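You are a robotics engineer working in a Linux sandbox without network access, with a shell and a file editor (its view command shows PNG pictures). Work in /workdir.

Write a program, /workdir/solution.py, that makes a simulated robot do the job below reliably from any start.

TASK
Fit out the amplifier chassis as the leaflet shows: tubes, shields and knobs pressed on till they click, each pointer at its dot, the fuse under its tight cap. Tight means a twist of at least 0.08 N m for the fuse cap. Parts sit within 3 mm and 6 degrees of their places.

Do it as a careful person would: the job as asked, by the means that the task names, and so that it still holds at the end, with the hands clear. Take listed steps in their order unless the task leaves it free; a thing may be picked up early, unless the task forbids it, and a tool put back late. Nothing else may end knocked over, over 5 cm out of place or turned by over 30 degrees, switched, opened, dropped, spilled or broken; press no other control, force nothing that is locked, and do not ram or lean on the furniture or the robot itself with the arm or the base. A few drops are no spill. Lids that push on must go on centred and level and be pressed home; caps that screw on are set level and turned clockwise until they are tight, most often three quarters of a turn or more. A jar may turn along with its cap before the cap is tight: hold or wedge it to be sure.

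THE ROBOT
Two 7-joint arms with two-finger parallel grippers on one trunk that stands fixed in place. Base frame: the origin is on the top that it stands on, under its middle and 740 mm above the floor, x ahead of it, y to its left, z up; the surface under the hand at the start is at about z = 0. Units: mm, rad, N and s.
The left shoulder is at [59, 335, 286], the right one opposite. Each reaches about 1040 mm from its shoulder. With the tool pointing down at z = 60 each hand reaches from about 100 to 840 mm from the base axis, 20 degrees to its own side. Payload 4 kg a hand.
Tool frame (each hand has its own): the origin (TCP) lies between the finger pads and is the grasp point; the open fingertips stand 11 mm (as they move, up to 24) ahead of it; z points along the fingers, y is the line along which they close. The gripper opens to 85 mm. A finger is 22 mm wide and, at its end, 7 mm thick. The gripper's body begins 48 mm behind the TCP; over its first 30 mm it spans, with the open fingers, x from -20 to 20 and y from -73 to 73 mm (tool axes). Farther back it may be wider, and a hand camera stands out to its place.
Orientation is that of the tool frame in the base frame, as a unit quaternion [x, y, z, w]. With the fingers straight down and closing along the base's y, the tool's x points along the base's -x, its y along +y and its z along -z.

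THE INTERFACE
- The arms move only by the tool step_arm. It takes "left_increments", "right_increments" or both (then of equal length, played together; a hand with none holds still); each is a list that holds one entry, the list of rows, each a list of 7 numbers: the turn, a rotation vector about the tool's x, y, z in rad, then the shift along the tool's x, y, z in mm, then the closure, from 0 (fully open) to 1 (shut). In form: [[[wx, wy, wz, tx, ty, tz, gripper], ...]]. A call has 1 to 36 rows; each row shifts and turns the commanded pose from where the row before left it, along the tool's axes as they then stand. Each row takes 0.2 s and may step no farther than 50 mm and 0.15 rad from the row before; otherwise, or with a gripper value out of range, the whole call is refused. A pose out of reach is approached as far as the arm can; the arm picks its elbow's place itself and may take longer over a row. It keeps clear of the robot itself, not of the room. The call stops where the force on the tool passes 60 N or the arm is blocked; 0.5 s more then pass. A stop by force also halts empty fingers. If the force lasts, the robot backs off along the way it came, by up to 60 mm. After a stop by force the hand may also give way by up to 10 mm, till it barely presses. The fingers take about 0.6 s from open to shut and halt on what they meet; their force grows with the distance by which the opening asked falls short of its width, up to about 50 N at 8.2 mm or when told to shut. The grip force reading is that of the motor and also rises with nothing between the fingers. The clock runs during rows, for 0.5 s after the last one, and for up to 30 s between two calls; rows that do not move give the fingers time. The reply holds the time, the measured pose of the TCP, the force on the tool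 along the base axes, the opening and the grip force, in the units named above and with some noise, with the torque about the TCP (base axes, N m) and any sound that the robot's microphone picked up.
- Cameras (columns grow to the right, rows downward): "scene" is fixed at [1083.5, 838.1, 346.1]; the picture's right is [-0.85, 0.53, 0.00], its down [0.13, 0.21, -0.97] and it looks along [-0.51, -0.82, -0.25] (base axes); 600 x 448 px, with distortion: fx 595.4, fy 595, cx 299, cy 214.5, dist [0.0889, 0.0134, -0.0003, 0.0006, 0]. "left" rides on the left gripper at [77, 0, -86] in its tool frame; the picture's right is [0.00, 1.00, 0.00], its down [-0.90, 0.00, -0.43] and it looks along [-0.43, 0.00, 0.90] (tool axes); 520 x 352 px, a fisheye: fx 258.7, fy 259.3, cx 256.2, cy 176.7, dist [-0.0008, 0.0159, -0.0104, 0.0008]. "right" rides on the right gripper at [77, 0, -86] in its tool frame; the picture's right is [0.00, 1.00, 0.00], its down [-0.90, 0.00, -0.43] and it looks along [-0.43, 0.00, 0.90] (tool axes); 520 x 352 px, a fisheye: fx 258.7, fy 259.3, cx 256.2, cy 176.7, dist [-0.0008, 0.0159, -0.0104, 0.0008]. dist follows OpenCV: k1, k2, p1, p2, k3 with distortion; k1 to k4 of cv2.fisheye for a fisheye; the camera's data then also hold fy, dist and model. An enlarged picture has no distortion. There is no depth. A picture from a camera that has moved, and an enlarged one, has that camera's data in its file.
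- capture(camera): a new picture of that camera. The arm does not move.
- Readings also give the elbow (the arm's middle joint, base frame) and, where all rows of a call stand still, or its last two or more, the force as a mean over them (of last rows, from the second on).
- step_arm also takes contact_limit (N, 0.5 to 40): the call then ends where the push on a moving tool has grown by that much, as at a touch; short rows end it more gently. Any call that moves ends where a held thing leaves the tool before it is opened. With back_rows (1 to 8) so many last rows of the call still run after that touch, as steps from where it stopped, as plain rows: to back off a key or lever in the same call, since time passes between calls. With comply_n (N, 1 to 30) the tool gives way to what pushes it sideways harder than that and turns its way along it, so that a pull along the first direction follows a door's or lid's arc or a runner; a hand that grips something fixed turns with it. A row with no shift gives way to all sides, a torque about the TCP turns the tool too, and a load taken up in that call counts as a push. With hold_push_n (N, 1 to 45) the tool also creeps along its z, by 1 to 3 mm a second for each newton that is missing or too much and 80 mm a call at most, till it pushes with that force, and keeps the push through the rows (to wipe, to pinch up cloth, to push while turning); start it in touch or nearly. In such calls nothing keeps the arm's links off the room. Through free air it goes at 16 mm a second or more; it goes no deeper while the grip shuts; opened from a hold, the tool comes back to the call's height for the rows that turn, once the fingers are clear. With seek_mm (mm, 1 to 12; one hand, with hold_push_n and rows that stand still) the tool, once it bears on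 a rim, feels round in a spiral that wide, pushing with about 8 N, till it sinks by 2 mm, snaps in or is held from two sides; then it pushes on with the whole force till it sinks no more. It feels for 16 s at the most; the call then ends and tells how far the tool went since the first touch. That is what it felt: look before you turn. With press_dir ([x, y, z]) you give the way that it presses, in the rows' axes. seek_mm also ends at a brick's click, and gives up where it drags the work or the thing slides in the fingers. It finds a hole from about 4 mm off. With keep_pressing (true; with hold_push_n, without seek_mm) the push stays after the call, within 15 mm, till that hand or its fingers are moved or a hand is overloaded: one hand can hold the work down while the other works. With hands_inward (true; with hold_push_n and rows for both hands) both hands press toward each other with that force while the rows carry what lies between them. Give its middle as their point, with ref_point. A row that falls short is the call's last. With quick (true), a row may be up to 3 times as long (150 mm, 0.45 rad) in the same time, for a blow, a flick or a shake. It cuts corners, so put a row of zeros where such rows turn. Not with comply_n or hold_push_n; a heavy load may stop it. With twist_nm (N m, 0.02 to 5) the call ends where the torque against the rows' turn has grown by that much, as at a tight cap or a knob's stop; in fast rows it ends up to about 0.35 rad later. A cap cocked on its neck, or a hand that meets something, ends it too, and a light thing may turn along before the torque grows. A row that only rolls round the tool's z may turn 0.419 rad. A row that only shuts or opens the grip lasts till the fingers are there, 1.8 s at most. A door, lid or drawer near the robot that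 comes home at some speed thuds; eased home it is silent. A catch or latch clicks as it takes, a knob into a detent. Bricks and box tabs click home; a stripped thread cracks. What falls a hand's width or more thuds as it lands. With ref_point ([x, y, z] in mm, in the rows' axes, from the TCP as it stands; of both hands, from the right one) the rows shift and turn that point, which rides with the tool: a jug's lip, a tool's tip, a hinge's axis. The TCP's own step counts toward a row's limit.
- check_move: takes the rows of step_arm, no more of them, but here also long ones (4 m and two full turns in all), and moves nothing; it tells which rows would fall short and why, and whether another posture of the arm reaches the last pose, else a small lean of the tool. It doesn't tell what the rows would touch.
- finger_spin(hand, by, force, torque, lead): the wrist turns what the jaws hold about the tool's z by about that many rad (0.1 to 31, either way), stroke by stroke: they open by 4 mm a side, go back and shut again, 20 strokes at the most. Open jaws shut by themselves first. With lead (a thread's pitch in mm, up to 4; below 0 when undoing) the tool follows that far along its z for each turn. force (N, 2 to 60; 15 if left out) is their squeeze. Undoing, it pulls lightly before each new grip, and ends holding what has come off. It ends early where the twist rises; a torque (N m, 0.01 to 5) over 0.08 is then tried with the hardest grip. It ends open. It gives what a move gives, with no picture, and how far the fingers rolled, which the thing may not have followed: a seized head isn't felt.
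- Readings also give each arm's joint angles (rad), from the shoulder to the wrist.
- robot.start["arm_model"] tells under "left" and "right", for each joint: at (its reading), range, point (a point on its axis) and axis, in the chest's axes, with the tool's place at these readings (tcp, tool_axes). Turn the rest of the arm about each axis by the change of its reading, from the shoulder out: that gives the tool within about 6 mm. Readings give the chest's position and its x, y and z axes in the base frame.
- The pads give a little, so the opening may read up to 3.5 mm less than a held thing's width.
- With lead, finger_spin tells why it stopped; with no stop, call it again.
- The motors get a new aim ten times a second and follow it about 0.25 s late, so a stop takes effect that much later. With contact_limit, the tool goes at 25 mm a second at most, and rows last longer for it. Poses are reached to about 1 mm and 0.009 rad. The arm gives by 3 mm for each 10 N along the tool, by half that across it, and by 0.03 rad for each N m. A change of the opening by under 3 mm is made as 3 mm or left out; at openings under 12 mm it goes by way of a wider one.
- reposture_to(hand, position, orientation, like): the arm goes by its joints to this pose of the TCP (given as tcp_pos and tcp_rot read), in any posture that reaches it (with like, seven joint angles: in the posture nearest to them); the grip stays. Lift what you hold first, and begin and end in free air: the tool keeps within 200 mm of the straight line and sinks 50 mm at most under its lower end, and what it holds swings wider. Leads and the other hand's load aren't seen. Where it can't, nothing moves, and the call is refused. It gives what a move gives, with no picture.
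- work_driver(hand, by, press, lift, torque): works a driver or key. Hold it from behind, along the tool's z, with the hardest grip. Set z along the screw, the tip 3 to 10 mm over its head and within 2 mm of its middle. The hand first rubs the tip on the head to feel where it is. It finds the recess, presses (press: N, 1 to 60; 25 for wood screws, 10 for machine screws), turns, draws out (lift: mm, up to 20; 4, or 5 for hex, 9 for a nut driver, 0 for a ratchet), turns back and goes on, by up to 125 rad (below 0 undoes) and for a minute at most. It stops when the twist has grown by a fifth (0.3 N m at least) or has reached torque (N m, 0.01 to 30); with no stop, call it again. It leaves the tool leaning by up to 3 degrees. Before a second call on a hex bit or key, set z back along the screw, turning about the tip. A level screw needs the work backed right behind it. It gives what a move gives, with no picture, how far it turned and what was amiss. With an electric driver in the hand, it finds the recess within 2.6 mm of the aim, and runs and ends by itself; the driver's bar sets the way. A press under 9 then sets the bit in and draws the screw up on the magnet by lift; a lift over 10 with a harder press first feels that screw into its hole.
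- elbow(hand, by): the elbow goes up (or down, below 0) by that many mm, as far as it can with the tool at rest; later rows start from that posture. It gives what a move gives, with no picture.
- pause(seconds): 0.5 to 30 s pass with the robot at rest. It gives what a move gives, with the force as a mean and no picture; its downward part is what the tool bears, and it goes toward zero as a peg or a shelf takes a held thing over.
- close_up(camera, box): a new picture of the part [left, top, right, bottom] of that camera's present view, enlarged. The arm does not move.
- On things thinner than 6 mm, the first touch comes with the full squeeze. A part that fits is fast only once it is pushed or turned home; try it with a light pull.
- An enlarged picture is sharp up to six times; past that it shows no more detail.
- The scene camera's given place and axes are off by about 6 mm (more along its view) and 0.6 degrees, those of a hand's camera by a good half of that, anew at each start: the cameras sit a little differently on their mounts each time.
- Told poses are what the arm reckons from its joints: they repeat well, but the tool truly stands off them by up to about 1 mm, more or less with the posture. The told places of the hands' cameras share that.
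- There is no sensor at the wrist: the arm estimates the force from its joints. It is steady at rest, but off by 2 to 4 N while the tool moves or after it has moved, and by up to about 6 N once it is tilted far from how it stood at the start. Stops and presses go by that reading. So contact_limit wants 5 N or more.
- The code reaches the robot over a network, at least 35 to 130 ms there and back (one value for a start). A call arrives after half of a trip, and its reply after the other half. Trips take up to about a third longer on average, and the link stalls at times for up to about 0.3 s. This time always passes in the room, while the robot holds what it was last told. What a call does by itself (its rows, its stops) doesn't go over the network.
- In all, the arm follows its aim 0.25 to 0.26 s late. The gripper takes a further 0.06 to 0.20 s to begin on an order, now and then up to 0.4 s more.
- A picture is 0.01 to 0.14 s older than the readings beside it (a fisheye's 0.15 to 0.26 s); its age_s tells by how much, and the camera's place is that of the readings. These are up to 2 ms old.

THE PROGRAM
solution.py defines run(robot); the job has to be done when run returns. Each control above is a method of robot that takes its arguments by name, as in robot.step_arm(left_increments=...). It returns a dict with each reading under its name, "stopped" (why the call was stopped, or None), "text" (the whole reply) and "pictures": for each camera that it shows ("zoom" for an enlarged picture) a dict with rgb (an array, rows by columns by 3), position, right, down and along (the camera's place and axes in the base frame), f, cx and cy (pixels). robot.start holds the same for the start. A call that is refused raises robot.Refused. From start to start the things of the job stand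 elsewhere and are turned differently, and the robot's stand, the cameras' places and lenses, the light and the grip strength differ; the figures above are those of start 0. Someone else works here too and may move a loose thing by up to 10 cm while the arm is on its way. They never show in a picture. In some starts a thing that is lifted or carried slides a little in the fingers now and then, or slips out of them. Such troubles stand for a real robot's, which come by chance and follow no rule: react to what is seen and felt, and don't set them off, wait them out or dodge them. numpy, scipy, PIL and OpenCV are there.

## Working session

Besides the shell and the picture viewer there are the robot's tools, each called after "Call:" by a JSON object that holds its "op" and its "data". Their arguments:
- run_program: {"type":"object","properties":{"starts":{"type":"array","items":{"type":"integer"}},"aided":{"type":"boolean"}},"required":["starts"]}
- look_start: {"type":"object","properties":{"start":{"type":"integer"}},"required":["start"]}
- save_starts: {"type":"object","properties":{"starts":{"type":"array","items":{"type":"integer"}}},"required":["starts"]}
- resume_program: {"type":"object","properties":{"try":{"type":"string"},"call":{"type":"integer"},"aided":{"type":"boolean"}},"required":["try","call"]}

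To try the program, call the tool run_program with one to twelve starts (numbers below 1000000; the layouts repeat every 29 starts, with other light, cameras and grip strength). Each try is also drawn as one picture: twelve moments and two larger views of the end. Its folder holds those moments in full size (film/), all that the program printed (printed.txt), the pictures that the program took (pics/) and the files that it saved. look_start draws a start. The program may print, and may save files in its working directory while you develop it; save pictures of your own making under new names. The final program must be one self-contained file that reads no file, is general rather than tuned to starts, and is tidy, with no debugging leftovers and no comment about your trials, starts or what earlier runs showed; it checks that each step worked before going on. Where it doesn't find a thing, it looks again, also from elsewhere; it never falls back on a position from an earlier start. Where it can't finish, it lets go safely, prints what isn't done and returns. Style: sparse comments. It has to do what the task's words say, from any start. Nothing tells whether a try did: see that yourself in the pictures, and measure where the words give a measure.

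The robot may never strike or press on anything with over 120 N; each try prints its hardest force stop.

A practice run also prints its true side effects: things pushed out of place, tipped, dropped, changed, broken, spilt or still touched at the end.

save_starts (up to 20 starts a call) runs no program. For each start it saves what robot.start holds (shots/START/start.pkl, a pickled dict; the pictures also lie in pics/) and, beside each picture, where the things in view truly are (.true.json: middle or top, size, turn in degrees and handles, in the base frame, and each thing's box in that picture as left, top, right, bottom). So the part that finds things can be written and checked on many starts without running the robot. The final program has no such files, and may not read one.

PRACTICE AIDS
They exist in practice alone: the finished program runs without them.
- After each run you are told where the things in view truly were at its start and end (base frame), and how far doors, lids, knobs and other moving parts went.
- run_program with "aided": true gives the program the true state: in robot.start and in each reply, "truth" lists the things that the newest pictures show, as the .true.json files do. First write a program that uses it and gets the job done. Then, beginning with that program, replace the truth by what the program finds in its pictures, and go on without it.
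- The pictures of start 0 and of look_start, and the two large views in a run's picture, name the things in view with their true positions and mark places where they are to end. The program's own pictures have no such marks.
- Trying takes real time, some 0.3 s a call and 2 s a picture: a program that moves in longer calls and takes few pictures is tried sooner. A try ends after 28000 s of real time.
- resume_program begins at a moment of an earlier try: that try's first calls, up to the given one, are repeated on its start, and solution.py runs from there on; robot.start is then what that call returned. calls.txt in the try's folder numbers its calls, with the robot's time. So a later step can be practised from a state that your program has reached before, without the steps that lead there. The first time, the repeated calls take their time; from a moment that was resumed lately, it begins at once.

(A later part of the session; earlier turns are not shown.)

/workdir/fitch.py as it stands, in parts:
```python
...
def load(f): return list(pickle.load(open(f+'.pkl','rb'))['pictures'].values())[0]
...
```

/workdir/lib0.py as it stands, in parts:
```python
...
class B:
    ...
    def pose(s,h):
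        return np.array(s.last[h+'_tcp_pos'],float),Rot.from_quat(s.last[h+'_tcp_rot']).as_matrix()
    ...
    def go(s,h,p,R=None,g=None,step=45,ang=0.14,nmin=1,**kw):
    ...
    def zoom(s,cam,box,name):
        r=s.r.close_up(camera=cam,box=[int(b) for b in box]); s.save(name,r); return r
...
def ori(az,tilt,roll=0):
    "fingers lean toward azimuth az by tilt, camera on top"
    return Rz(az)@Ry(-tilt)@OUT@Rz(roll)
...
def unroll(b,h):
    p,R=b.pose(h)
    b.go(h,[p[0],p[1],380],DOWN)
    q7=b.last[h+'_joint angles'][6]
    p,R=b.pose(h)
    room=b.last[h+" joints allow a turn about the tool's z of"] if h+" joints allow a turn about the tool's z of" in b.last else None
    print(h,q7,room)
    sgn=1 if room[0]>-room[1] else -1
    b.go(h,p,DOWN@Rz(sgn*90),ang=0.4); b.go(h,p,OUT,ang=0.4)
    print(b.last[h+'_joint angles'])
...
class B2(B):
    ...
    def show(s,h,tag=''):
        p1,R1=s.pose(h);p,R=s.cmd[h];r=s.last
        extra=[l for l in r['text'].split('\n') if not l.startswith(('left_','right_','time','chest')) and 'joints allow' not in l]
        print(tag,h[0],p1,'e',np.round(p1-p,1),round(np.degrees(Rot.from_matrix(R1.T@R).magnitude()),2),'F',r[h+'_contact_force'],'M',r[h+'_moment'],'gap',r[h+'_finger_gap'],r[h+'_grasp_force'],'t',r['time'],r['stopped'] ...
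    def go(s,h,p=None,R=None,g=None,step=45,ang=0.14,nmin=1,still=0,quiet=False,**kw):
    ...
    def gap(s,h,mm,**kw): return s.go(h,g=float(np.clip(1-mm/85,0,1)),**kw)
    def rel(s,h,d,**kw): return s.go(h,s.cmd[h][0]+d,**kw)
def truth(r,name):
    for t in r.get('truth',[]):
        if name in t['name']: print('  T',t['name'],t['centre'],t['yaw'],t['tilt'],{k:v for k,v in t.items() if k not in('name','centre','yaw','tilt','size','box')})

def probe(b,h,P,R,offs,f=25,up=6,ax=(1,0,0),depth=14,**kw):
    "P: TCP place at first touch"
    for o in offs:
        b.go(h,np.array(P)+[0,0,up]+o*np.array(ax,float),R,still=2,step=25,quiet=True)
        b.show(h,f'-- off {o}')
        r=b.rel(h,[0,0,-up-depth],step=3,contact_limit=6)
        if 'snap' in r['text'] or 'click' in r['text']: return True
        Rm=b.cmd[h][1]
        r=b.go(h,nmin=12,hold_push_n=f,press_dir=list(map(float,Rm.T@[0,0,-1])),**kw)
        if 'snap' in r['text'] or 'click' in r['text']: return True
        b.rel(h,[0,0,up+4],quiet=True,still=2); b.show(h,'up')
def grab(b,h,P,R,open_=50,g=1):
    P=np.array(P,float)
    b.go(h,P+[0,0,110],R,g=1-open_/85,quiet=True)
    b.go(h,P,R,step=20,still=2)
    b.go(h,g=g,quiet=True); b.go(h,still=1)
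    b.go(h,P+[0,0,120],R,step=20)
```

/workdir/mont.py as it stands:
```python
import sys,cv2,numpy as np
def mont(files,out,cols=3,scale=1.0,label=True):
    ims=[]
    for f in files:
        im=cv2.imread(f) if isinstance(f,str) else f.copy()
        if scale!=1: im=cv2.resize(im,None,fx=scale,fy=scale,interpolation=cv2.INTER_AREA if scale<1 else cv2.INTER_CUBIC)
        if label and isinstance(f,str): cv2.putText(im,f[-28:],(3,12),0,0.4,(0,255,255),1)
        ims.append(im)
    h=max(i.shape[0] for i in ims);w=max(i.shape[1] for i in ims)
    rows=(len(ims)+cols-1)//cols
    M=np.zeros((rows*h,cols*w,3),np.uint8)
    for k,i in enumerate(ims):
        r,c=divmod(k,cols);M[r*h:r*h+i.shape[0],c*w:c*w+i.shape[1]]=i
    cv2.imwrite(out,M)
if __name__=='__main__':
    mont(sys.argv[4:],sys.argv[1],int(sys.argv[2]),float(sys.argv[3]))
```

```bash
cd /workdir; d=$(ls -d runs/*|tail -1); tail -n +51 $d/printed.txt | sed 's/stopped in row.*/STOP/; s/M \[[^]]*\]//' | cut -c1-130 | grep -v '^up' | head -32
```

```text
 r [ 676.  -287.2   61.6] e [  0.   -0.2 -16.4] 0.82 F [-0.1, 0.4, 1.2]  gap 49.9 0.0 t 73.5  
 r [ 676.5 -287.1   63.2] e [  0.5  -0.1 -14.8] 0.66 F [1.4, -0.5, 4.3]  gap 28.8 50.1 t 75.6  
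 r [ 677.  -285.9  181. ] e [  1.    1.1 -17. ] 0.9 F [0.8, 0.5, -0.3]  gap 28.8 49.6 t 77.3  
-- off 5 r [594.7 -34.4 125. ] e [  1.1   1.1 -17.5] 0.82 F [-0.1, -1.0, -0.8]  gap 28.8 49.9 t 80.6  
 r [595.5 -34.3 120.8] e [ 1.9  1.2 -1.7] 0.82 F [2.0, -0.4, -0.4]  gap 28.8 49.8 t 82.0 STOP
 r [596.5 -34.2 120.7] e [ 1.   0.1 -0.1] 0.53 F [-2.5, -3.8, 23.5]  gap 28.8 49.9 t 85.0  
-- off 4 r [592.  -37.2 125.9] e [ -1.6  -0.7 -16.6] 0.6 F [1.6, -1.8, -1.6]  gap 28.8 49.8 t 87.3  
 r [592.2 -37.  120.9] e [-1.4 -0.5 -1.6] 0.6 F [4.4, -0.6, 0.3]  gap 28.8 49.8 t 88.7 STOP
 r [594.9 -36.2 120.7] e [ 2.7  0.8 -0.2] 0.97 F [-1.7, -1.4, 26.2]  gap 28.8 50.2 t 91.6  
-- off 3 r [591.  -37.7 125.5] e [ -2.6  -0.2 -17. ] 0.92 F [-0.2, -1.2, 0.4]  gap 28.8 49.7 t 93.9  
 r [591.4 -37.4 121. ] e [-2.2  0.1 -1.5] 0.86 F [-0.1, -0.4, 0.0]  gap 28.8 50.1 t 95.3 STOP
 r [593.5 -36.9 120.8] e [ 2.1  0.5 -0.2] 1.06 F [-0.3, -1.4, 25.8]  gap 28.8 50.1 t 98.3  
-- off 2.2 r [591.  -38.7 124.8] e [ -2.6  -0.4 -17.7] 1.27 F [0.4, -0.5, -3.1]  gap 28.8 49.8 t 100.6  
 r [591.4 -38.8 120.8] e [-2.2 -0.5 -1.7] 1.27 F [1.8, 0.2, 0.9]  gap 28.8 49.6 t 101.8 STOP
 r [594.  -38.5 120.6] e [ 2.6  0.3 -0.2] 0.56 F [-1.7, -3.1, 25.9]  gap 28.8 49.6 t 104.8  
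-- off 1.5 r [590.9 -39.8 124.7] e [ -2.7  -0.8 -17.8] 0.74 F [1.6, -0.8, -1.6]  gap 28.8 50.2 t 107.1  
 r [591.  -39.8 120.6] e [-2.6 -0.8 -1.9] 0.73 F [0.2, 0.2, 0.4]  gap 28.8 49.8 t 108.6 STOP
 r [593.2 -38.6 120.7] e [2.2 1.2 0.1] 0.68 F [-1.8, -2.4, 25.0]  gap 28.8 50.1 t 111.6  
-- off 0.8 r [592.1 -40.5 124.5] e [ -1.5  -0.8 -18. ] 0.68 F [0.3, -3.5, -1.4]  gap 28.8 49.7 t 113.9  
 r [591.5 -40.5 120.8] e [-2.1 -0.8 -1.7] 0.68 F [1.0, -1.9, -1.0]  gap 28.8 49.7 t 115.2 STOP
 r [594.2 -40.3 111. ] e [ 2.7  0.2 -9.8] 0.57 F [-2.1, -2.9, 23.8]  gap 28.8 49.5 t 118.2  ['heard: snap']
 r [594.1 -40.4 110.8] e [-0.1 -0.1 -0.2] 0.0 F [4.0, -1.6, -1.1]  gap 45.1 0.1 t 119.8  
 r [592.7 -40.4 194.5] e [ -1.5  -0.1 -16.5] 0.47 F [1.4, -0.3, -1.6]  gap 45.1 0.2 t 121.0  
 r [592.5 -40.4 193.8] e [ -1.7  -0.1 -17.2] 0.58 F [1.3, -0.3, -1.6]  gap 45.1 0.0 t 121.8  
 r [ 770.3 -251.7   46.4] e [-2.2 -0.4 -1.9] 0.32 F [-4.9, -3.3, 20.2]  gap 20.4 1.0 t 125.9  
 r [ 772.4 -250.8   46.3] e [-0.1  0.5 -2. ] 0.64 F [-2.5, -0.3, 20.2]  gap 6.5 37.6 t 128.2  
 r [ 769.5 -251.9  149.6] e [ -3.   -0.6 -18.7] 0.43 F [1.0, -3.7, -1.1]  gap 6.5 37.2 t 129.9  
  T cartridge fuse [778.0, -250.0, 125.0] 92.0 1 {'foot_top_z': [109.0, 141.0]}
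  T fuse cap [749.0, 384.0, 12.0] 29.0 0 {'foot_top_z': [0.0, 24.0]}
 r [ 653.4 -106.1  114.9] e [-0.2  0.2 -8.1] 0.25 F [0.3, -2.4, 15.6]  gap 6.5 37.0 t 133.1  
  T cartridge fuse [661.0, -105.0, 92.0] 90.0 3 {'foot_top_z': [76.0, 108.0]}
  T fuse cap [749.0, 384.0, 12.0] 29.0 0 {'foot_top_z': [0.0, 24.0]}
```

View /workdir/v/a.png

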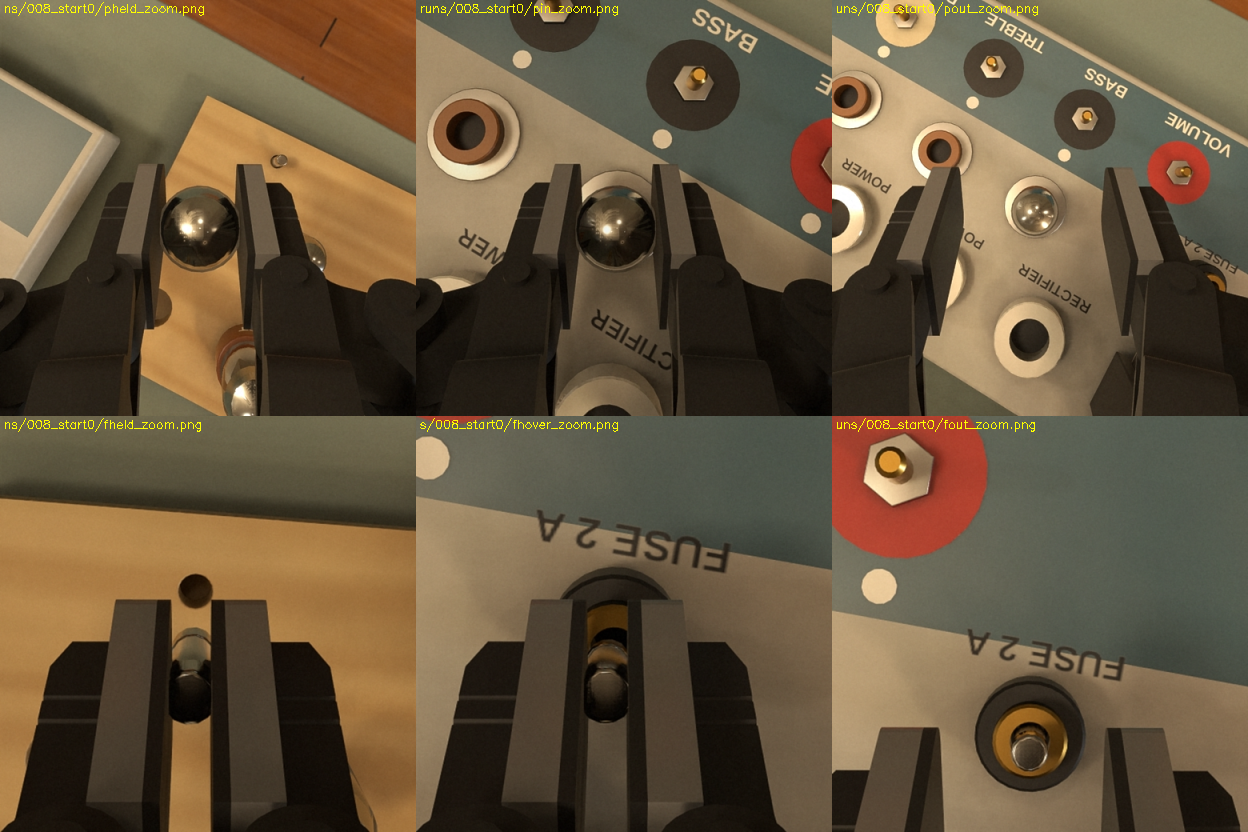

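```bash
cd /workdir
python3 - <<'E'
s=open('lib0.py').read()
s=s.replace("r['stopped'] or '',extra or '')","[e[:150] for e in extra] or '')")
s=s.replace("""'M',r[h+'_moment']""","""'Mt',np.round(R1.T@r[h+'_moment'],2)""")
s=s.replace("""        r=b.rel(h,[0,0,-up-depth],step=3,contact_limit=6)
        if 'snap' in r['text'] or 'click' in r['text']: return True
        Rm=b.cmd[h][1]
        r=b.go(h,nmin=12,hold_push_n=f,press_dir=list(map(float,Rm.T@[0,0,-1])),**kw)
        if 'snap' in r['text'] or 'click' in r['text']: return True
        b.rel(h,[0,0,up+4],quiet=True,still=2); b.show(h,'up')
""","""        r=b.rel(h,[0,0,-up-2],step=3)
        for k in range(9):
            if 'heard' in r['text']: return True
            if r[h+'_contact_force'][2]>f: break
            r=b.rel(h,[0,0,-4],step=3)
""")
open('lib0.py','w').write(s)
E
cat lib0.py > solution.py; cat >> solution.py <<'E'
def run(robot):
    b=B2(robot)
    b.g['right']=0.7
    h='left'
    b.go(h,[560,380,380],ori(0,0),quiet=True)
    R=ori(-67,50); z=R[:,2]
    b.go(h,[613,393,200],R,quiet=True)
    grab(b,h,np.array([613.1,392.8,15])-16.5*z,R,50)
    truth(b.zoom(h,[156,120,356,320],'sheld'),'shield')
    R=ori(-50,40); z=R[:,2]
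    b.go(h,[620,300,260],ori(-60,45),quiet=True)
    b.go(h,np.array([651.6,-10,200])-16.5*z,R,quiet=True)
    b.go(h,np.array([651.6,-10,170])-16.5*z,R,still=2)
    truth(b.zoom(h,[156,120,356,320],'shover'),'shield')
    for zz in (160,150,140,130,120,112):
        b.go(h,np.array([651.6,-10,zz])-16.5*z,R,step=5)
    for k in range(8):
        r=b.rel(h,[0,0,-3])
        if 'heard' in r['text'] or r[h+'_contact_force'][2]>30: break
    truth(b.zoom(h,[156,120,356,320],'sin'),'shield')
    b.rel(h,[0,0,b.last[h+'_tcp_pos'][2]-b.cmd[h][0][2]])
    b.gap(h,42); b.rel(h,[0,0,100],quiet=True)
    truth(b.zoom(h,[156,120,356,320],'sout'),'shield')
    # cream knob, 20 degrees off
    b.go(h,[600,241,250],ori(-60,0),quiet=True)
    grab(b,h,[658,241,30],ori(-60,0),40)
    truth(b.zoom(h,[186,140,326,280],'kheld'),'cream')
    R=ori(35,0)
    b.go(h,[707.1,110,150],R,quiet=True)
    probe(b,h,[707.1,110,54+17+30],R,[2.5,1.5,0.7,0],f=25,ax=(0,1,0))
    truth(b.zoom(h,[186,140,326,280],'kin'),'cream')
    b.rel(h,[0,0,b.last[h+'_tcp_pos'][2]-b.cmd[h][0][2]])
    for a in (40,45,50,55):
        b.go(h,None,ori(a,0),still=1)
    truth(b.zoom(h,[186,140,326,280],'kin2'),'cream')
    b.gap(h,40); b.rel(h,[0,0,100],quiet=True)
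    truth(b.zoom(h,[156,120,356,320],'kout'),'cream')
    # cap
    R=ori(10,15); z=R[:,2]
    b.go(h,[700,384,200],R,quiet=True)
    grab(b,h,np.array([749,384,16.])-16*z,R,45)
    truth(b.zoom(h,[186,140,326,280],'cheld'),'cap')
    R=ori(10,15); z=R[:,2]
    b.go(h,np.array([661.3,-105,190])-16*z,R,quiet=True)
    for zz in (110,100,96,93,90,87,84,81):
        r=b.go(h,np.array([661.3,-105,zz])-16*z,R,step=15)
        if r[h+'_contact_force'][2]>7: break
    truth(b.zoom(h,[186,140,326,280],'con'),'cap')
    for s in range(8):
        for a in (-10,-30,-50,-70):
            R=ori(a,15); r=b.go(h,np.array([661.3,-105,zz])-16*R[:,2],R,nmin=3)
            M=R[:,2]@r[h+'_moment']
            if abs(M)>0.3: break
        truth(b.zoom(h,[186,140,326,280],f'c{s}'),'cap')
        if abs(M)>0.3: break
        b.gap(h,38,quiet=True)
        for a in (-30,10):
            R=ori(a,15); r=b.go(h,np.array([661.3,-105,zz])-16*R[:,2],R,nmin=3,quiet=True)
        b.go(h,g=1)
    b.gap(h,40); b.rel(h,[0,0,100],quiet=True)
    truth(b.zoom(h,[156,120,356,320],'cout'),'cap')
E
tail -2 runs/008_start0/calls.txt
```

```text
98 144.7 s close_up
99 147.2 s step_arm
```

Call:
{"op": "resume_program", "data": {"try": "008_start0", "call": 99, "aided": true}}

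```text
start 0: the program ran to its end; ended at 336 s after 171 calls; force stops 0; side effects: amp shield2 on the floor; picture: runs/009_start0/film.png
truly, at the start (base frame, mm): amplifier chassis middle [650.0, 20.0, 58.0], turned 90.0 degrees; cartridge fuse middle [780.0, -250.0, 22.0], turned 94.0 degrees; rectifier tube middle [676.0, -287.0, 48.0], turned 94.0 degrees; power tube middle [598.0, -337.0, 16.0], turned 10.0 degrees; power tube middle [528.0, -212.0, 16.0], turned -38.0 degrees; preamp tube middle [634.0, -436.0, 11.0], turned -4.0 degrees; preamp tube middle [740.0, -282.0, 41.0], turned 94.0 degrees; preamp tube middle [737.0, -224.0, 41.0], turned 94.0 degrees; tube shield middle [598.0, 308.0, 15.0], turned 10.0 degrees; tube shield middle [480.0, 364.0, 15.0], turned 76.0 degrees; tube shield middle [619.0, 379.0, 15.0], turned 113.0 degrees; fuse cap middle [749.0, 384.0, 12.0], turned 29.0 degrees; red pointer knob middle [671.0, 302.0, 9.0], turned 108.0 degrees; black pointer knob middle [725.0, 329.0, 9.0], turned 171.0 degrees; black pointer knob middle [517.0, 433.0, 9.0], turned 12.0 degrees; cream pointer knob middle [658.0, 241.0, 9.0], turned -25.0 degrees
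truly, at the end (base frame, mm): amplifier chassis middle [650.0, 20.0, 58.0], turned 90.0 degrees; rectifier tube middle [594.0, -40.0, 95.0], turned 94.0 degrees; power tube middle [598.0, -337.0, 16.0], turned 10.0 degrees; power tube middle [528.0, -212.0, 16.0], turned -38.0 degrees; preamp tube middle [634.0, -436.0, 11.0], turned -4.0 degrees; preamp tube middle [736.0, -284.0, 41.0], turned 96.0 degrees; preamp tube middle [652.0, -10.0, 86.0], turned 88.0 degrees; tube shield middle [598.0, 308.0, 15.0], turned 10.0 degrees; tube shield middle [480.0, 364.0, 15.0], turned 76.0 degrees; tube shield middle [523.0, 172.0, -725.0], turned 136.0 degrees; fuse cap middle [662.0, -105.0, 83.0], turned 108.0 degrees; red pointer knob middle [671.0, 302.0, 9.0], turned 108.0 degrees; black pointer knob middle [725.0, 329.0, 9.0], turned 171.0 degrees; black pointer knob middle [517.0, 433.0, 9.0], turned 12.0 degrees; cream pointer knob middle [695.0, 95.0, 67.0], turned 126.0 degrees; tube block middle [717.0, -286.0, 10.0], turned 96.0 degrees
0.6] 0.41 F [-2.5, 3.6, -1.7] Mt [0.23 0.17 0.16] gap 25.9 49.4 t 295.2 
 l [ 660.2 -100.7   98.8] e [ 0.3  0.4 -0.7] 0.19 F [-1.6, 3.0, -0.6] Mt [ 0.19 -0.22  0.11] gap 25.9 49.9 t 296.4 
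  T fuse cap [662.0, -105.0, 83.0] -9.0 0 {'foot_top_z': [71.0, 95.0]}
 l [ 658.  -105.4   98.9] e [ 0.8  0.3 -0.6] 0.3 F [-3.5, 2.7, 0.1] Mt [-0.12  0.11  0.09] gap 25.6 50.0 t 302.5 
 l [ 658.2 -104.    99. ] e [ 1.   0.3 -0.5] 0.31 F [-2.3, 3.2, 0.0] Mt [0.14 0.26 0.06] gap 25.6 49.6 t 303.6 
 l [ 658.6 -102.9   98.9] e [ 0.9  0.  -0.6] 0.36 F [-1.4, 2.5, -1.0] Mt [0.48 0.07 0.  ] gap 25.6 49.5 t 304.8 
 l [ 659.4 -101.6   98.7] e [ 0.8  0.2 -0.8] 0.29 F [-1.7, 1.4, -1.2] Mt [ 0.48 -0.4   0.13] gap 25.6 49.8 t 305.9 
 l [ 660.4 -101.1   98.6] e [ 0.5  0.  -0.9] 0.24 F [-3.1, 2.2, -1.1] Mt [ 0.37 -0.17  0.05] gap 25.2 49.4 t 307.1 
  T fuse cap [662.0, -105.0, 83.0] -88.0 0 {'foot_top_z': [71.0, 95.0]}
 l [ 657.9 -105.5   98.8] e [ 0.7  0.2 -0.7] 0.37 F [-0.9, 2.6, -0.5] Mt [ 0.43  0.22 -0.01] gap 25.6 49.9 t 313.0 
 l [ 658.5 -104.    98.6] e [ 1.3  0.3 -0.9] 0.29 F [-3.1, 3.4, -0.5] Mt [0.34 0.38 0.05] gap 25.6 49.8 t 314.1 
 l [ 658.9 -103.2   98.6] e [ 1.2 -0.3 -0.9] 0.38 F [-1.8, 3.2, -0.9] Mt [0.5  0.07 0.21] gap 25.6 50.0 t 315.3 
 l [ 659.6 -101.8   98.6] e [ 1.   0.  -0.9] 0.42 F [-3.6, 2.3, -1.1] Mt [ 0.68 -0.04  0.02] gap 25.6 49.9 t 316.4 
 l [ 660.6 -101.5   98.6] e [ 0.7 -0.4 -0.9] 0.33 F [-2.4, 2.4, -0.3] Mt [ 0.39 -0.21  0.13] gap 25.2 49.4 t 317.6 
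  T fuse cap [662.0, -105.0, 83.0] -172.0 0 {'foot_top_z': [71.0, 95.0]}
 l [ 658.3 -105.8   98.3] e [ 1.1 -0.1 -1.2] 0.29 F [-2.2, 4.7, 0.1] Mt [-0.14  0.12  0.06] gap 25.9 49.5 t 323.2 
 l [ 658.2 -104.4   98.2] e [ 1.  -0.1 -1.3] 0.63 F [-4.2, 4.3, -1.2] Mt [0.3  0.57 0.19] gap 25.9 49.7 t 324.4 
 l [ 658.7 -102.9   98.1] e [ 1.   0.  -1.4] 0.19 F [-1.1, 1.9, -0.8] Mt [ 0.4  -0.14  0.  ] gap 25.9 49.3 t 325.6 
 l [ 659.5 -102.    98. ] e [ 0.9 -0.2 -1.5] 0.31 F [-1.6, 2.9, -2.0] Mt [ 0.22 -0.06  0.06] gap 25.9 50.1 t 326.8 
 l [ 660.8 -101.2   98. ] e [ 0.9 -0.1 -1.5] 0.27 F [-2.4, 1.9, -2.2] Mt [ 0.4  -0.23  0.05] gap 25.9 50.1 t 327.9 
  T fuse cap [662.0, -105.0, 83.0] 108.0 0 {'foot_top_z': [71.0, 95.0]}
 l [ 657.9 -105.7   98.8] e [ 0.7  0.  -0.7] 0.42 F [-4.1, 4.5, 1.5] Mt [-0.14  0.3   0.01] gap 25.6 49.7 t 333.4 
 l [ 658.2 -106.8   98.6] e [ 1.  -1.1 -0.9] 0.42 F [-1.6, 2.1, -0.1] Mt [-0.08  0.32  0.08] gap 40.4 0.0 t 334.3 
  T fuse cap [662.0, -105.0, 83.0] 108.0 0 {'foot_top_z': [71.0, 95.0]}
```

```bash
cd /workdir; d=$(ls -d runs/*|tail -1); cat $d/printed.txt | grep -v 'shield \[\(598\|480\)' | cut -c1-200 | head -75;  python3 mont.py v/a.png 4 0.7 $d/{sheld,shover,sout,kheld,kin,kout,con,cout}_zoom.png
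```

```text
 l [607.1 403.7  25.8] e [-1.1 -0.7  0.2] 0.1 F [2.2, -0.4, -3.1] Mt [-0.06  0.14  0.15] gap 50.4 0.0 t 155.5 
 l [607.9 404.5  26.1] e [-0.3  0.1  0.5] 0.1 F [1.7, 0.1, -2.8] Mt [-0.05  0.16  0.16] gap 30.0 49.6 t 158.4 
 l [607.7 404.  146.5] e [-0.5 -0.4  0.9] 0.12 F [1.0, 0.2, -3.7] Mt [-0.03  0.33  0.08] gap 30.0 50.3 t 160.1 
  T tube shield [618.0, 379.0, 135.0] -149.0 90 {'foot_top_z': [120.0, 150.0]}
 l [644.4  -1.8 182.7] e [-0.4  0.1  0.1] 0.07 F [0.8, 1.4, -3.5] Mt [-0.21  0.3   0.11] gap 30.0 50.1 t 166.1 
  T tube shield [660.0, -21.0, 167.0] -53.0 80 {'foot_top_z': [147.0, 188.0]}
 l [644.7  -1.6 172.6] e [-0.1  0.3 -0. ] 0.07 F [-0.3, 0.7, -3.0] Mt [0.15 0.23 0.05] gap 30.0 49.7 t 167.2 
 l [644.5  -2.1 162.3] e [-0.3 -0.2 -0.3] 0.15 F [0.1, 2.3, -2.9] Mt [-0.03  0.28 -0.  ] gap 30.0 49.9 t 168.1 
 l [644.7  -2.2 152.1] e [-0.1 -0.3 -0.5] 0.07 F [-0.1, 1.7, -3.0] Mt [-0.13  0.56 -0.07] gap 30.0 50.0 t 169.1 
 l [644.2  -1.9 142.6] e [-0.6 -0.  -0. ] 0.14 F [1.0, 2.9, -2.2] Mt [-0.06  0.36  0.28] gap 30.0 49.6 t 170.0 
 l [644.9  -2.7 142. ] e [ 0.1 -0.8  9.4] 0.81 F [-3.2, 5.3, 9.0] Mt [-0.26  0.48  0.05] gap 30.0 49.9 t 171.0 
 l [645.   -2.7 141.8] e [ 0.2 -0.8 17.2] 1.29 F [-6.7, 7.2, 18.5] Mt [-0.3   0.53  0.04] gap 30.0 49.8 t 171.9 
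 l [645.3  -2.9 141.7] e [ 0.5 -1.  20.1] 1.47 F [-7.9, 7.9, 22.3] Mt [-0.37  0.54  0.03] gap 30.0 49.6 t 172.7 
 l [646.2  -3.6 141.3] e [ 1.4 -1.7 22.7] 1.81 F [-6.6, 6.5, 24.1] Mt [-0.22  0.53  0.05] gap 30.0 49.4 t 173.4 
 l [647.4  -4.5 140.4] e [ 2.6 -2.6 24.8] 2.12 F [-5.3, 4.3, 25.9] Mt [-0.39  0.67 -0.13] gap 30.0 50.0 t 174.2 
 l [650.1  -8.4 125.2] e [ 5.3 -6.5 12.6] 1.78 F [9.6, -5.8, 7.8] Mt [-0.03  0.45  0.13] gap 28.8 49.5 t 174.9 
 l [650.   -9.2 122.6] e [ 5.2 -7.3 13. ] 1.61 F [8.9, -7.5, 9.1] Mt [-0.11  0.41  0.04] gap 28.8 49.5 t 175.7 
 l [650.2 -10.4 120.7] e [ 5.4 -8.5 14.1] 1.89 F [9.5, -8.1, 10.1] Mt [-0.18  0.28  0.03] gap 28.8 50.1 t 176.4 
 l [650.5 -11.6 118.8] e [ 5.7 -9.7 15.2] 1.99 F [9.9, -9.3, 10.8] Mt [-0.01  0.45  0.19] gap 28.8 50.1 t 177.2 
 l [650.8 -12.4 116.6] e [  6.  -10.5  16. ] 1.99 F [10.3, -10.1, 10.9] Mt [0.02 0.55 0.07] gap 28.8 50.0 t 177.9 
  T tube shield [667.0, -33.0, 103.0] -35.0 27 {'foot_top_z': [67.0, 139.0]}
 l [647.7  -9.7 122.3] e [ 2.9 -7.8  5.7] 1.29 F [8.3, -8.4, -0.7] Mt [-0.05  0.7   0.19] gap 29.2 49.9 t 178.7 
 l [647.8 -10.  121.9] e [ 3.  -8.1  5.3] 1.25 F [-0.1, 1.5, -3.4] Mt [0.02 0.44 0.24] gap 41.5 0.0 t 180.1 
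  T tube shield [925.0, -14.0, -706.0] -114.0 74 {'foot_top_z': [-733.0, -679.0]}
 l [657.6 240.8  30.3] e [-0.4 -0.2  0.3] 0.0 F [0.7, 0.0, -1.1] Mt [ 0.12 -0.25  0.  ] gap 41.5 0.1 t 186.5 
 l [657.6 240.8  30.4] e [-0.4 -0.2  0.4] 0.0 F [0.6, 0.0, -1.1] Mt [ 0.11 -0.26  0.  ] gap 23.6 49.8 t 188.6 
 l [657.2 241.7 150.5] e [-0.8  0.7  0.5] 0.15 F [-0.1, -0.8, -2.4] Mt [ 0.28 -0.05  0.05] gap 23.6 49.3 t 190.4 
  T cream pointer knob [657.0, 241.0, 129.0] -25.0 0 {'foot_top_z': [120.0, 139.0]}
-- off 2.5 l [706.8 112.5 107.2] e [-0.3  0.   0.2] 0.36 F [0.3, 0.7, -0.6] Mt [ 0.17 -0.12  0.05] gap 23.6 50.3 t 194.7 
 l [706.8 112.1 100.4] e [-0.3 -0.4  1.4] 0.36 F [-0.3, 1.2, 1.7] Mt [0.06 0.33 0.12] gap 23.6 49.9 t 195.9 
 l [706.8 112.2 100.4] e [-0.3 -0.3  5.4] 0.32 F [-2.4, 1.9, 7.6] Mt [0.09 0.27 0.13] gap 23.6 50.0 t 196.8 
 l [706.8 112.2 100.4] e [-0.3 -0.3  9.4] 0.17 F [-4.6, 2.6, 13.1] Mt [0.12 0.22 0.13] gap 23.6 50.1 t 197.8 
 l [707.1 112.5 100.1] e [ 0.   0.  13.1] 0.17 F [-6.5, 3.3, 18.1] Mt [0.12 0.17 0.12] gap 23.6 49.4 t 198.7 
 l [708.6 113.6  98.6] e [ 1.5  1.1 15.6] 0.44 F [-5.9, 5.1, 20.4] Mt [-0.   -0.15  0.1 ] gap 22.3 49.6 t 199.7 
 l [708.6 113.6  98.6] e [ 1.5  1.1 19.6] 0.45 F [-6.9, 5.1, 25.6] Mt [-0.01 -0.18  0.1 ] gap 22.3 50.2 t 200.6 
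-- off 1.5 l [706.5 110.9 106.8] e [-0.6 -0.6 -0.2] 0.23 F [0.9, 1.5, -1.5] Mt [-0.02 -0.05  0.09] gap 22.3 49.1 t 202.0 
 l [707.1 110.8  98.8] e [ 0.  -0.7 -0.2] 0.23 F [-0.3, 0.4, -0.9] Mt [-0.11  0.26 -0.03] gap 22.3 49.8 t 203.3 
 l [707.3 110.8  98.8] e [ 0.2 -0.7  3.8] 0.2 F [-2.1, 0.8, 3.2] Mt [-0.12  0.21 -0.  ] gap 22.3 49.4 t 204.2 
 l [707.3 110.8  98.8] e [ 0.2 -0.7  7.8] 0.2 F [-4.6, 1.6, 8.6] Mt [-0.1   0.19 -0.01] gap 22.3 49.8 t 205.2 
 l [707.4 111.   98.7] e [ 0.3 -0.5 11.7] 0.23 F [-4.9, 0.9, 13.5] Mt [-0.18  0.3   0.04] gap 22.3 50.0 t 206.1 
 l [707.4 111.   98.7] e [ 0.3 -0.5 15.7] 0.31 F [-6.8, 1.4, 18.6] Mt [-0.15  0.27  0.03] gap 22.3 50.0 t 207.1 
 l [707.4 110.9  98.6] e [ 0.3 -0.6 19.6] 0.26 F [-9.1, 2.1, 24.0] Mt [-0.1   0.25  0.03] gap 22.3 49.5 t 208.0 
 l [707.5 110.9  98.3] e [ 0.4 -0.6 23.3] 0.36 F [-11.3, 2.8, 28.9] Mt [-0.08  0.21  0.03] gap 22.3 49.8 t 209.0 
-- off 0.7 l [706.6 110.1 106.8] e [-0.5 -0.6 -0.2] 0.23 F [1.0, -0.6, -1.8] Mt [0.12 0.07 0.05] gap 22.3 49.7 t 210.3 
 l [706.6 109.9  99.1] e [-0.5 -0.8  0.1] 0.23 F [-0.1, -0.5, -1.3] Mt [-0.01  0.09 -0.02] gap 22.3 49.7 t 211.5 
 l [706.9 110.1  98.6] e [-0.2 -0.6  3.6] 0.2 F [-1.4, -0.1, 2.9] Mt [0.02 0.22 0.04] gap 22.3 49.3 t 212.4 
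 l [707.3 110.   98.5] e [ 0.2 -0.7  7.5] 0.2 F [-3.4, 0.6, 8.1] Mt [0.09 0.17 0.02] gap 22.3 49.7 t 213.3 
 l [707.2 110.1  98.5] e [ 0.1 -0.6 11.5] 0.28 F [-4.2, 0.6, 13.2] Mt [0.17 0.09 0.04] gap 22.3 49.9 t 214.3 
 l [707.2 110.1  98.5] e [ 0.1 -0.6 15.5] 0.28 F [-6.4, 1.1, 18.6] Mt [0.21 0.06 0.03] gap 22.3 49.8 t 215.2 
 l [707.2 110.1  98.5] e [ 0.1 -0.6 19.5] 0.31 F [-8.4, 1.8, 23.9] Mt [0.26 0.03 0.02] gap 22.3 50.0 t 216.2 
 l [707.2 110.   98.2] e [ 0.1 -0.7 23.2] 0.4 F [-10.5, 2.3, 28.8] Mt [0.3  0.02 0.02] gap 22.3 49.3 t 217.2 
-- off 0 l [707.3 109.6 106.8] e [ 0.2 -0.4 -0.2] 0.23 F [-0.5, -1.7, -2.1] Mt [0.46 0.43 0.14] gap 22.3 49.7 t 218.5 
 l [707.3 109.8  98.9] e [ 0.2 -0.2 -0.1] 0.23 F [1.2, -0.9, -0.2] Mt [ 0.27 -0.02 -0.03] gap 22.3 50.3 t 219.7 
 l [707.8 109.9  98.1] e [ 0.7 -0.1  3.1] 0.32 F [-0.2, -0.1, 3.9] Mt [ 0.37  0.22 -0.01] gap 22.3 49.5 t 220.6 
 l [707.7 110.   98.1] e [0.6 0.  7.1] 0.28 F [-0.4, -0.2, 8.6] Mt [0.35 0.18 0.01] gap 22.3 49.8 t 221.6 
 l [707.7 109.9  98. ] e [ 0.6 -0.1 11. ] 0.28 F [-2.7, 0.4, 14.1] Mt [0.39 0.18 0.  ] gap 22.3 49.6 t 222.5 
 l [707.7 109.9  98. ] e [ 0.6 -0.1 15. ] 0.38 F [-5.0, 1.1, 19.3] Mt [0.44 0.14 0.  ] gap 22.3 49.9 t 223.4 
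 l [707.7 109.9  98. ] e [ 0.6 -0.1 19. ] 0.4 F [-7.1, 1.7, 24.7] Mt [0.48 0.12 0.  ] gap 22.3 49.8 t 224.4 
 l [707.7 109.9  98. ] e [ 0.6 -0.1 23. ] 0.5 F [-9.3, 2.4, 29.9] Mt [ 0.53  0.09 -0.01] gap 22.3 49.8 t 225.3 
  T cream pointer knob [707.0, 109.0, 79.0] 58.0 2 {'foot_top_z': [70.0, 89.0]}
 l [706.5 109.5  98. ] e [-0.6 -0.5  0. ] 0.31 F [0.2, -1.8, -0.8] Mt [0.28 0.23 0.1 ] gap 22.3 50.1 t 226.2 
 l [706.9 109.8  97.9] e [-0.2 -0.2 -0.1] 0.16 F [0.1, -1.5, -0.9] Mt [0.14 0.26 0.11] gap 22.3 49.6 t 227.1 
 l [706.9 109.8  97.9] e [-0.2 -0.2 -0.1] 0.18 F [-0.3, -0.3, -1.5] Mt [0.03 0.2  0.08] gap 22.3 49.5 t 228.1 
 l [706.9 110.   98. ] e [-0.2  0.   0. ] 0.23 F [-0.3, 0.7, -1.2] Mt [-0.01 -0.   -0.06] gap 22.3 49.6 t 229.0 
 l [706.9 110.   98.1] e [-0.2  0.   0.1] 0.21 F [1.1, 0.1, -0.2] Mt [0.1  0.13 0.01] gap 22.3 49.8 t 230.0 
  T cream pointer knob [706.0, 109.0, 80.0] 78.0 2 {'foot_top_z': [70.0, 90.0]}
 l [706.9 110.1  98. ] e [-0.2  0.1  0. ] 0.21 F [1.1, -0.1, -0.1] Mt [0.12 0.14 0.01] gap 40.4 0.1 t 231.0 
  T cream pointer knob [695.0, 95.0, 67.0] 126.0 96 {'foot_top_z': [48.0, 86.0]}
 l [745.  382.9  31.6] e [ 0.1 -0.4  0.1] 0.16 F [-1.8, 2.6, -1.1] Mt [-0.24  0.35  0.17] gap 45.1 0.1 t 237.4 
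 l [744.9 382.9  31.5] e [-0.  -0.4  0. ] 0.16 F [-1.7, 2.5, -0.7] Mt [-0.21  0.33  0.19] gap 25.6 49.5 t 240.0 
 l [744.3 382.9 151.4] e [-0.6 -0.4 -0.1] 0.25 F [-0.9, 0.8, -0.8] Mt [-0.25  0.19  0.05] gap 25.6 50.2 t 241.7 
  T fuse cap [749.0, 383.0, 132.0] 28.0 0 {'foot_top_z': [120.0, 144.0]}
 l [ 657.3 -107.3  124.4] e [ 0.1 -1.6 -1.1] 0.15 F [0.5, 2.1, -0.6] Mt [-0.13  0.04  0.13] gap 25.2 49.9 t 246.6 
 l [ 657.4 -107.   115. ] e [ 0.2 -1.3 -0.5] 0.15 F [-0.4, 0.0, 0.1] Mt [0.07 0.21 0.09] gap 25.2 49.7 t 247.3 
 l [ 657.5 -106.7  110.2] e [ 0.3 -1.  -1.3] 0.15 F [-0.9, 0.7, -1.0] Mt [ 0.08  0.37 -0.06] gap 25.2 49.8 t 248.1 
```

```bash
cd /workdir; d=runs/009_start0; cat $d/printed.txt | grep -v 'shield \[\(598\|480\)' | cut -c1-150 | sed -n 76,100p
```

```text
 l [ 657.8 -106.5  107.5] e [ 0.6 -0.8 -1. ] 0.15 F [-0.6, 0.5, -1.0] Mt [ 0.02  0.3  -0.14] gap 25.2 49.7 t 248.8 
 l [ 658.1 -106.8  105.5] e [ 0.9 -1.1  0. ] 0.15 F [-1.0, 0.9, 0.6] Mt [-0.12  0.38 -0.04] gap 25.2 50.2 t 249.6 
 l [ 658.2 -107.   105.5] e [ 1.  -1.3  3. ] 0.09 F [-1.8, 1.6, 4.5] Mt [-0.09  0.36 -0.04] gap 25.2 49.7 t 250.3 
 l [ 658.2 -107.   105.5] e [ 1.  -1.3  6. ] 0.09 F [-3.5, 2.6, 8.1] Mt [-0.02  0.31 -0.03] gap 25.2 49.7 t 251.1 
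  T fuse cap [662.0, -107.0, 88.0] 26.0 1 {'foot_top_z': [76.0, 101.0]}
 l [ 656.5 -107.4  105.6] e [-0.7 -3.1  6.1] 0.33 F [-2.9, 1.8, 8.0] Mt [0.1  0.09 0.04] gap 25.2 49.7 t 252.3 
 l [ 657.5 -106.2  105.7] e [-0.2 -3.3  6.2] 0.52 F [-3.0, 0.3, 6.6] Mt [ 0.1   0.12 -0.08] gap 25.2 49.8 t 253.4 
 l [ 658.8 -105.2  105.6] e [ 0.2 -3.4  6.1] 0.32 F [-3.7, -0.5, 6.3] Mt [ 0.17  0.12 -0.04] gap 25.2 49.9 t 254.6 
 l [ 659.8 -104.3  105.4] e [-0.1 -3.2  5.9] 0.57 F [-4.1, -0.2, 6.8] Mt [ 0.2  -0.07  0.14] gap 25.2 49.9 t 255.9 
  T fuse cap [661.0, -108.0, 88.0] -54.0 2 {'foot_top_z': [76.0, 101.0]}
 l [ 657.5 -105.6   98. ] e [ 0.3  0.1 -1.5] 0.14 F [-2.4, 2.5, -0.4] Mt [0.11 0.35 0.14] gap 25.9 49.6 t 261.8 
 l [ 657.3 -104.    98.1] e [ 0.1  0.3 -1.4] 0.29 F [-2.4, 5.2, 0.0] Mt [-0.14  0.19  0.13] gap 25.9 49.7 t 263.0 
 l [ 658.1 -102.4   98.2] e [ 0.4  0.5 -1.3] 0.3 F [-2.3, 3.6, -1.3] Mt [0.08 0.09 0.13] gap 25.9 50.0 t 264.1 
 l [ 659.1 -101.1   97.9] e [ 0.5  0.7 -1.6] 0.4 F [-1.3, 3.1, -2.1] Mt [0.16 0.18 0.05] gap 25.9 49.7 t 265.3 
 l [ 660.5 -100.3   98. ] e [ 0.6  0.8 -1.5] 0.32 F [-1.1, 2.4, -2.8] Mt [-0.12 -0.16  0.06] gap 25.9 50.6 t 266.4 
  T fuse cap [662.0, -105.0, 84.0] -129.0 0 {'foot_top_z': [72.0, 96.0]}
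 l [ 657.3 -105.7   98.3] e [ 0.1  0.  -1.2] 0.14 F [-3.6, 4.1, -0.2] Mt [-0.02  0.05 -0.  ] gap 25.6 49.1 t 271.9 
 l [ 657.6 -104.1   98.4] e [ 0.4  0.2 -1.1] 0.45 F [-3.0, 5.4, -0.1] Mt [-0.25  0.37  0.13] gap 25.2 49.7 t 273.0 
 l [ 658.  -102.6   98.3] e [ 0.3  0.3 -1.2] 0.48 F [-2.3, 3.9, -2.6] Mt [0.12 0.32 0.13] gap 25.2 49.8 t 274.2 
 l [ 659.2 -101.5   98.1] e [ 0.6  0.3 -1.4] 0.73 F [0.5, 3.1, -1.1] Mt [-0.09 -0.15  0.22] gap 25.2 49.6 t 275.3 
 l [ 660.6 -100.7   98.1] e [ 0.7  0.4 -1.4] 0.43 F [-1.4, 3.1, -2.0] Mt [ 0.2  -0.01 -0.11] gap 25.2 49.9 t 276.5 
  T fuse cap [662.0, -105.0, 84.0] 153.0 0 {'foot_top_z': [72.0, 96.0]}
 l [ 657.7 -105.8   98.3] e [ 0.5 -0.1 -1.2] 0.25 F [-1.5, 2.7, -0.3] Mt [0.16 0.37 0.14] gap 25.6 49.7 t 281.8 
 l [ 657.9 -104.2   98.4] e [ 0.7  0.1 -1.1] 0.37 F [-2.6, 4.0, -0.7] Mt [0.19 0.24 0.01] gap 25.6 49.6 t 283.0 
 l [ 658.3 -102.7   98.4] e [ 0.6  0.2 -1.1] 0.51 F [-0.1, 3.0, -0.7] Mt [ 0.06 -0.33  0.03] gap 25.6 50.0 t 284.1 
```

View /workdir/v/a.png

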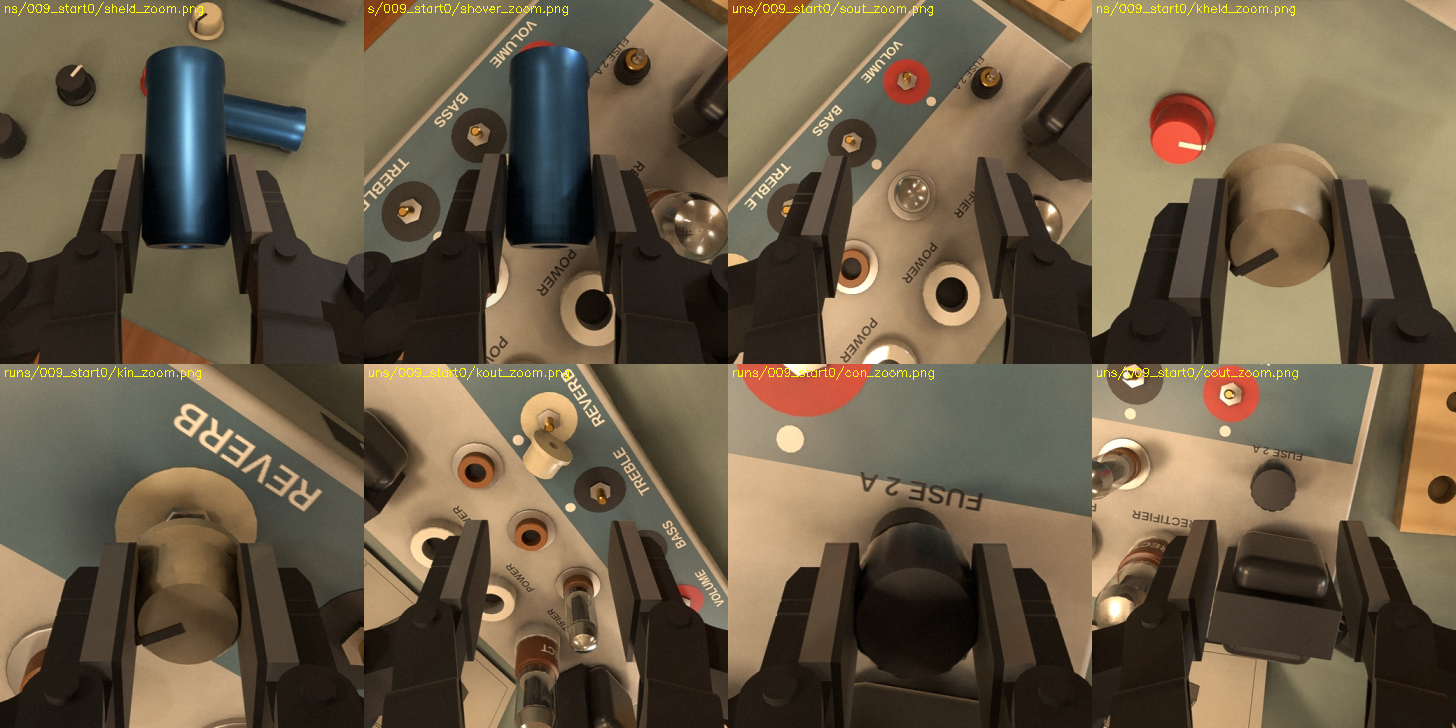

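```bash
cd /workdir
cat > kin.py <<'E'
import numpy as np
from scipy.spatial.transform import Rotation as Rot
class Kin:
    def __init__(s,m,chest=np.array([0,0,285.8])):
        s.at=np.array(m['at']);s.lim=np.array(m['range']);s.pt=np.array(m['point'])+chest
        s.ax=np.array(m['axis']);s.ax/=np.linalg.norm(s.ax,axis=1)[:,None]
        s.p=np.array(m['tcp'])+chest;s.R=Rot.from_matrix(np.array(m['tool_axes']).T).as_matrix()
    def fk(s,q):
        E=Rot.from_rotvec(s.ax*(q-s.at)[:,None]).as_matrix()
        R=np.eye(3);t=np.zeros(3);P=[];A=[]
        for i in range(7):
            P.append(R@s.pt[i]+t);A.append(R@s.ax[i])
            t=t+R@(s.pt[i]-E[i]@s.pt[i]);R=R@E[i]
        return R@s.p+t,R@s.R,np.array(P),np.array(A)
    def jac(s,q):
        p,R,P,A=s.fk(q);return np.vstack([np.cross(A,p-P).T,A.T])
    def swivel(s,q):
        p,R,P,A=s.fk(q);u=P[5]-P[1];u/=np.linalg.norm(u);e=P[3]-P[1];side=np.cross([0,0,1],u);side/=np.linalg.norm(side);up=np.cross(u,side)
        return np.degrees(np.arctan2(e@side,e@up))
E
cat lib0.py kin.py > solution.py; cat >> solution.py <<'E'
def run(robot):
    b=B2(robot)
    import json
    K={h:Kin(AM[h]) for h in ('left','right')}
    def info(h,tag=''):
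        q=np.array(b.last[h+'_joint angles']);p,R,P,A=K[h].fk(q)
        print('   ',tag,'q',q,'sw',round(K[h].swivel(q)),'fkerr',(p-b.pose(h)[0]).round(1),'elb',b.last[h+'_elbow'])
    b.g['right']=0.7
    h='left'
    info(h)
    b.go(h,[560,380,380],ori(0,0),quiet=True);info(h)
    b.last=robot.elbow(hand=h,by=200);b.show(h,'elbow');info(h)
    R=ori(-67,50); z=R[:,2]
    b.go(h,[613,393,200],R,quiet=True);info(h)
    grab(b,h,np.array([613.1,392.8,15])-16.5*z,R,50);info(h)
    R=ori(113,-40); z=R[:,2]
    b.go(h,[600,350,260],R,quiet=True);info(h,'uprighted')
    b.go(h,np.array([651.6,-10,230])-16.5*z,R,quiet=True);info(h)
    b.go(h,np.array([651.6,-10,170])-16.5*z,R,still=2);info(h)
    truth(b.zoom(h,[106,52,406,352],'shover'),'shield')
    for zz in (160,150,140,130,120,115,112,109,106,103,100,97,94,91,88,85,82):
        r=b.go(h,np.array([651.6,-10,zz])-16.5*z,R,step=5)
        if 'heard' in r['text'] or r[h+'_contact_force'][2]>30: break
    truth(b.zoom(h,[106,52,406,352],'sin'),'shield')
    b.rel(h,[0,0,b.last[h+'_tcp_pos'][2]-b.cmd[h][0][2]])
    b.gap(h,42,quiet=True); b.rel(h,[0,0,100],quiet=True)
    truth(b.zoom(h,[156,120,356,320],'sout'),'shield')
    p=np.array([600,241,300.]);R=ori(-92.5,0)
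    b.last=robot.reposture_to(hand=h,position=list(p),orientation=list(Rot.from_matrix(R).as_quat()),like=[0.17,0.6,0,1.2,0,1.3,-1.4]);b.cmd[h]=(p,R);b.show(h,'repost');info(h)
    b.go(h);info(h)
    grab(b,h,[658,241,30],ori(-92.5,0),40);info(h)
    truth(b.zoom(h,[186,140,326,280],'kheld'),'cream')
    for e in (14,9,5,0):
        R=ori(22.5+e,0)
        b.go(h,[707.1,110.3,110],R,quiet=True,still=2);info(h)
        truth(b.zoom(h,[186,140,326,280],f'kh{e}'),'cream')
        for zz in (99,92,85,78,72):
            r=b.go(h,[707.1,110.3,zz],R,step=4)
            if 'heard' in r['text']:break
        if 'heard' in r['text']:break
    truth(b.zoom(h,[186,140,326,280],'kin'),'cream')
    b.rel(h,[0,0,b.last[h+'_tcp_pos'][2]-b.cmd[h][0][2]])
    for a in (-2,-4,-6):
        b.go(h,None,ori(22.5+e+a,0),still=1)
    truth(b.zoom(h,[186,140,326,280],'kin2'),'cream')
    b.gap(h,40,quiet=True); b.rel(h,[0,0,100],quiet=True)
    truth(b.zoom(h,[156,120,356,320],'kout'),'cream')
E
python3 - <<'E'
import pickle
d=pickle.load(open('/workdir/shots/0/start.pkl','rb'))
open('/workdir/solution.py','a').write('\nAM='+repr(d['arm_model'])+'\n')
E
```

```text
(no output)
```

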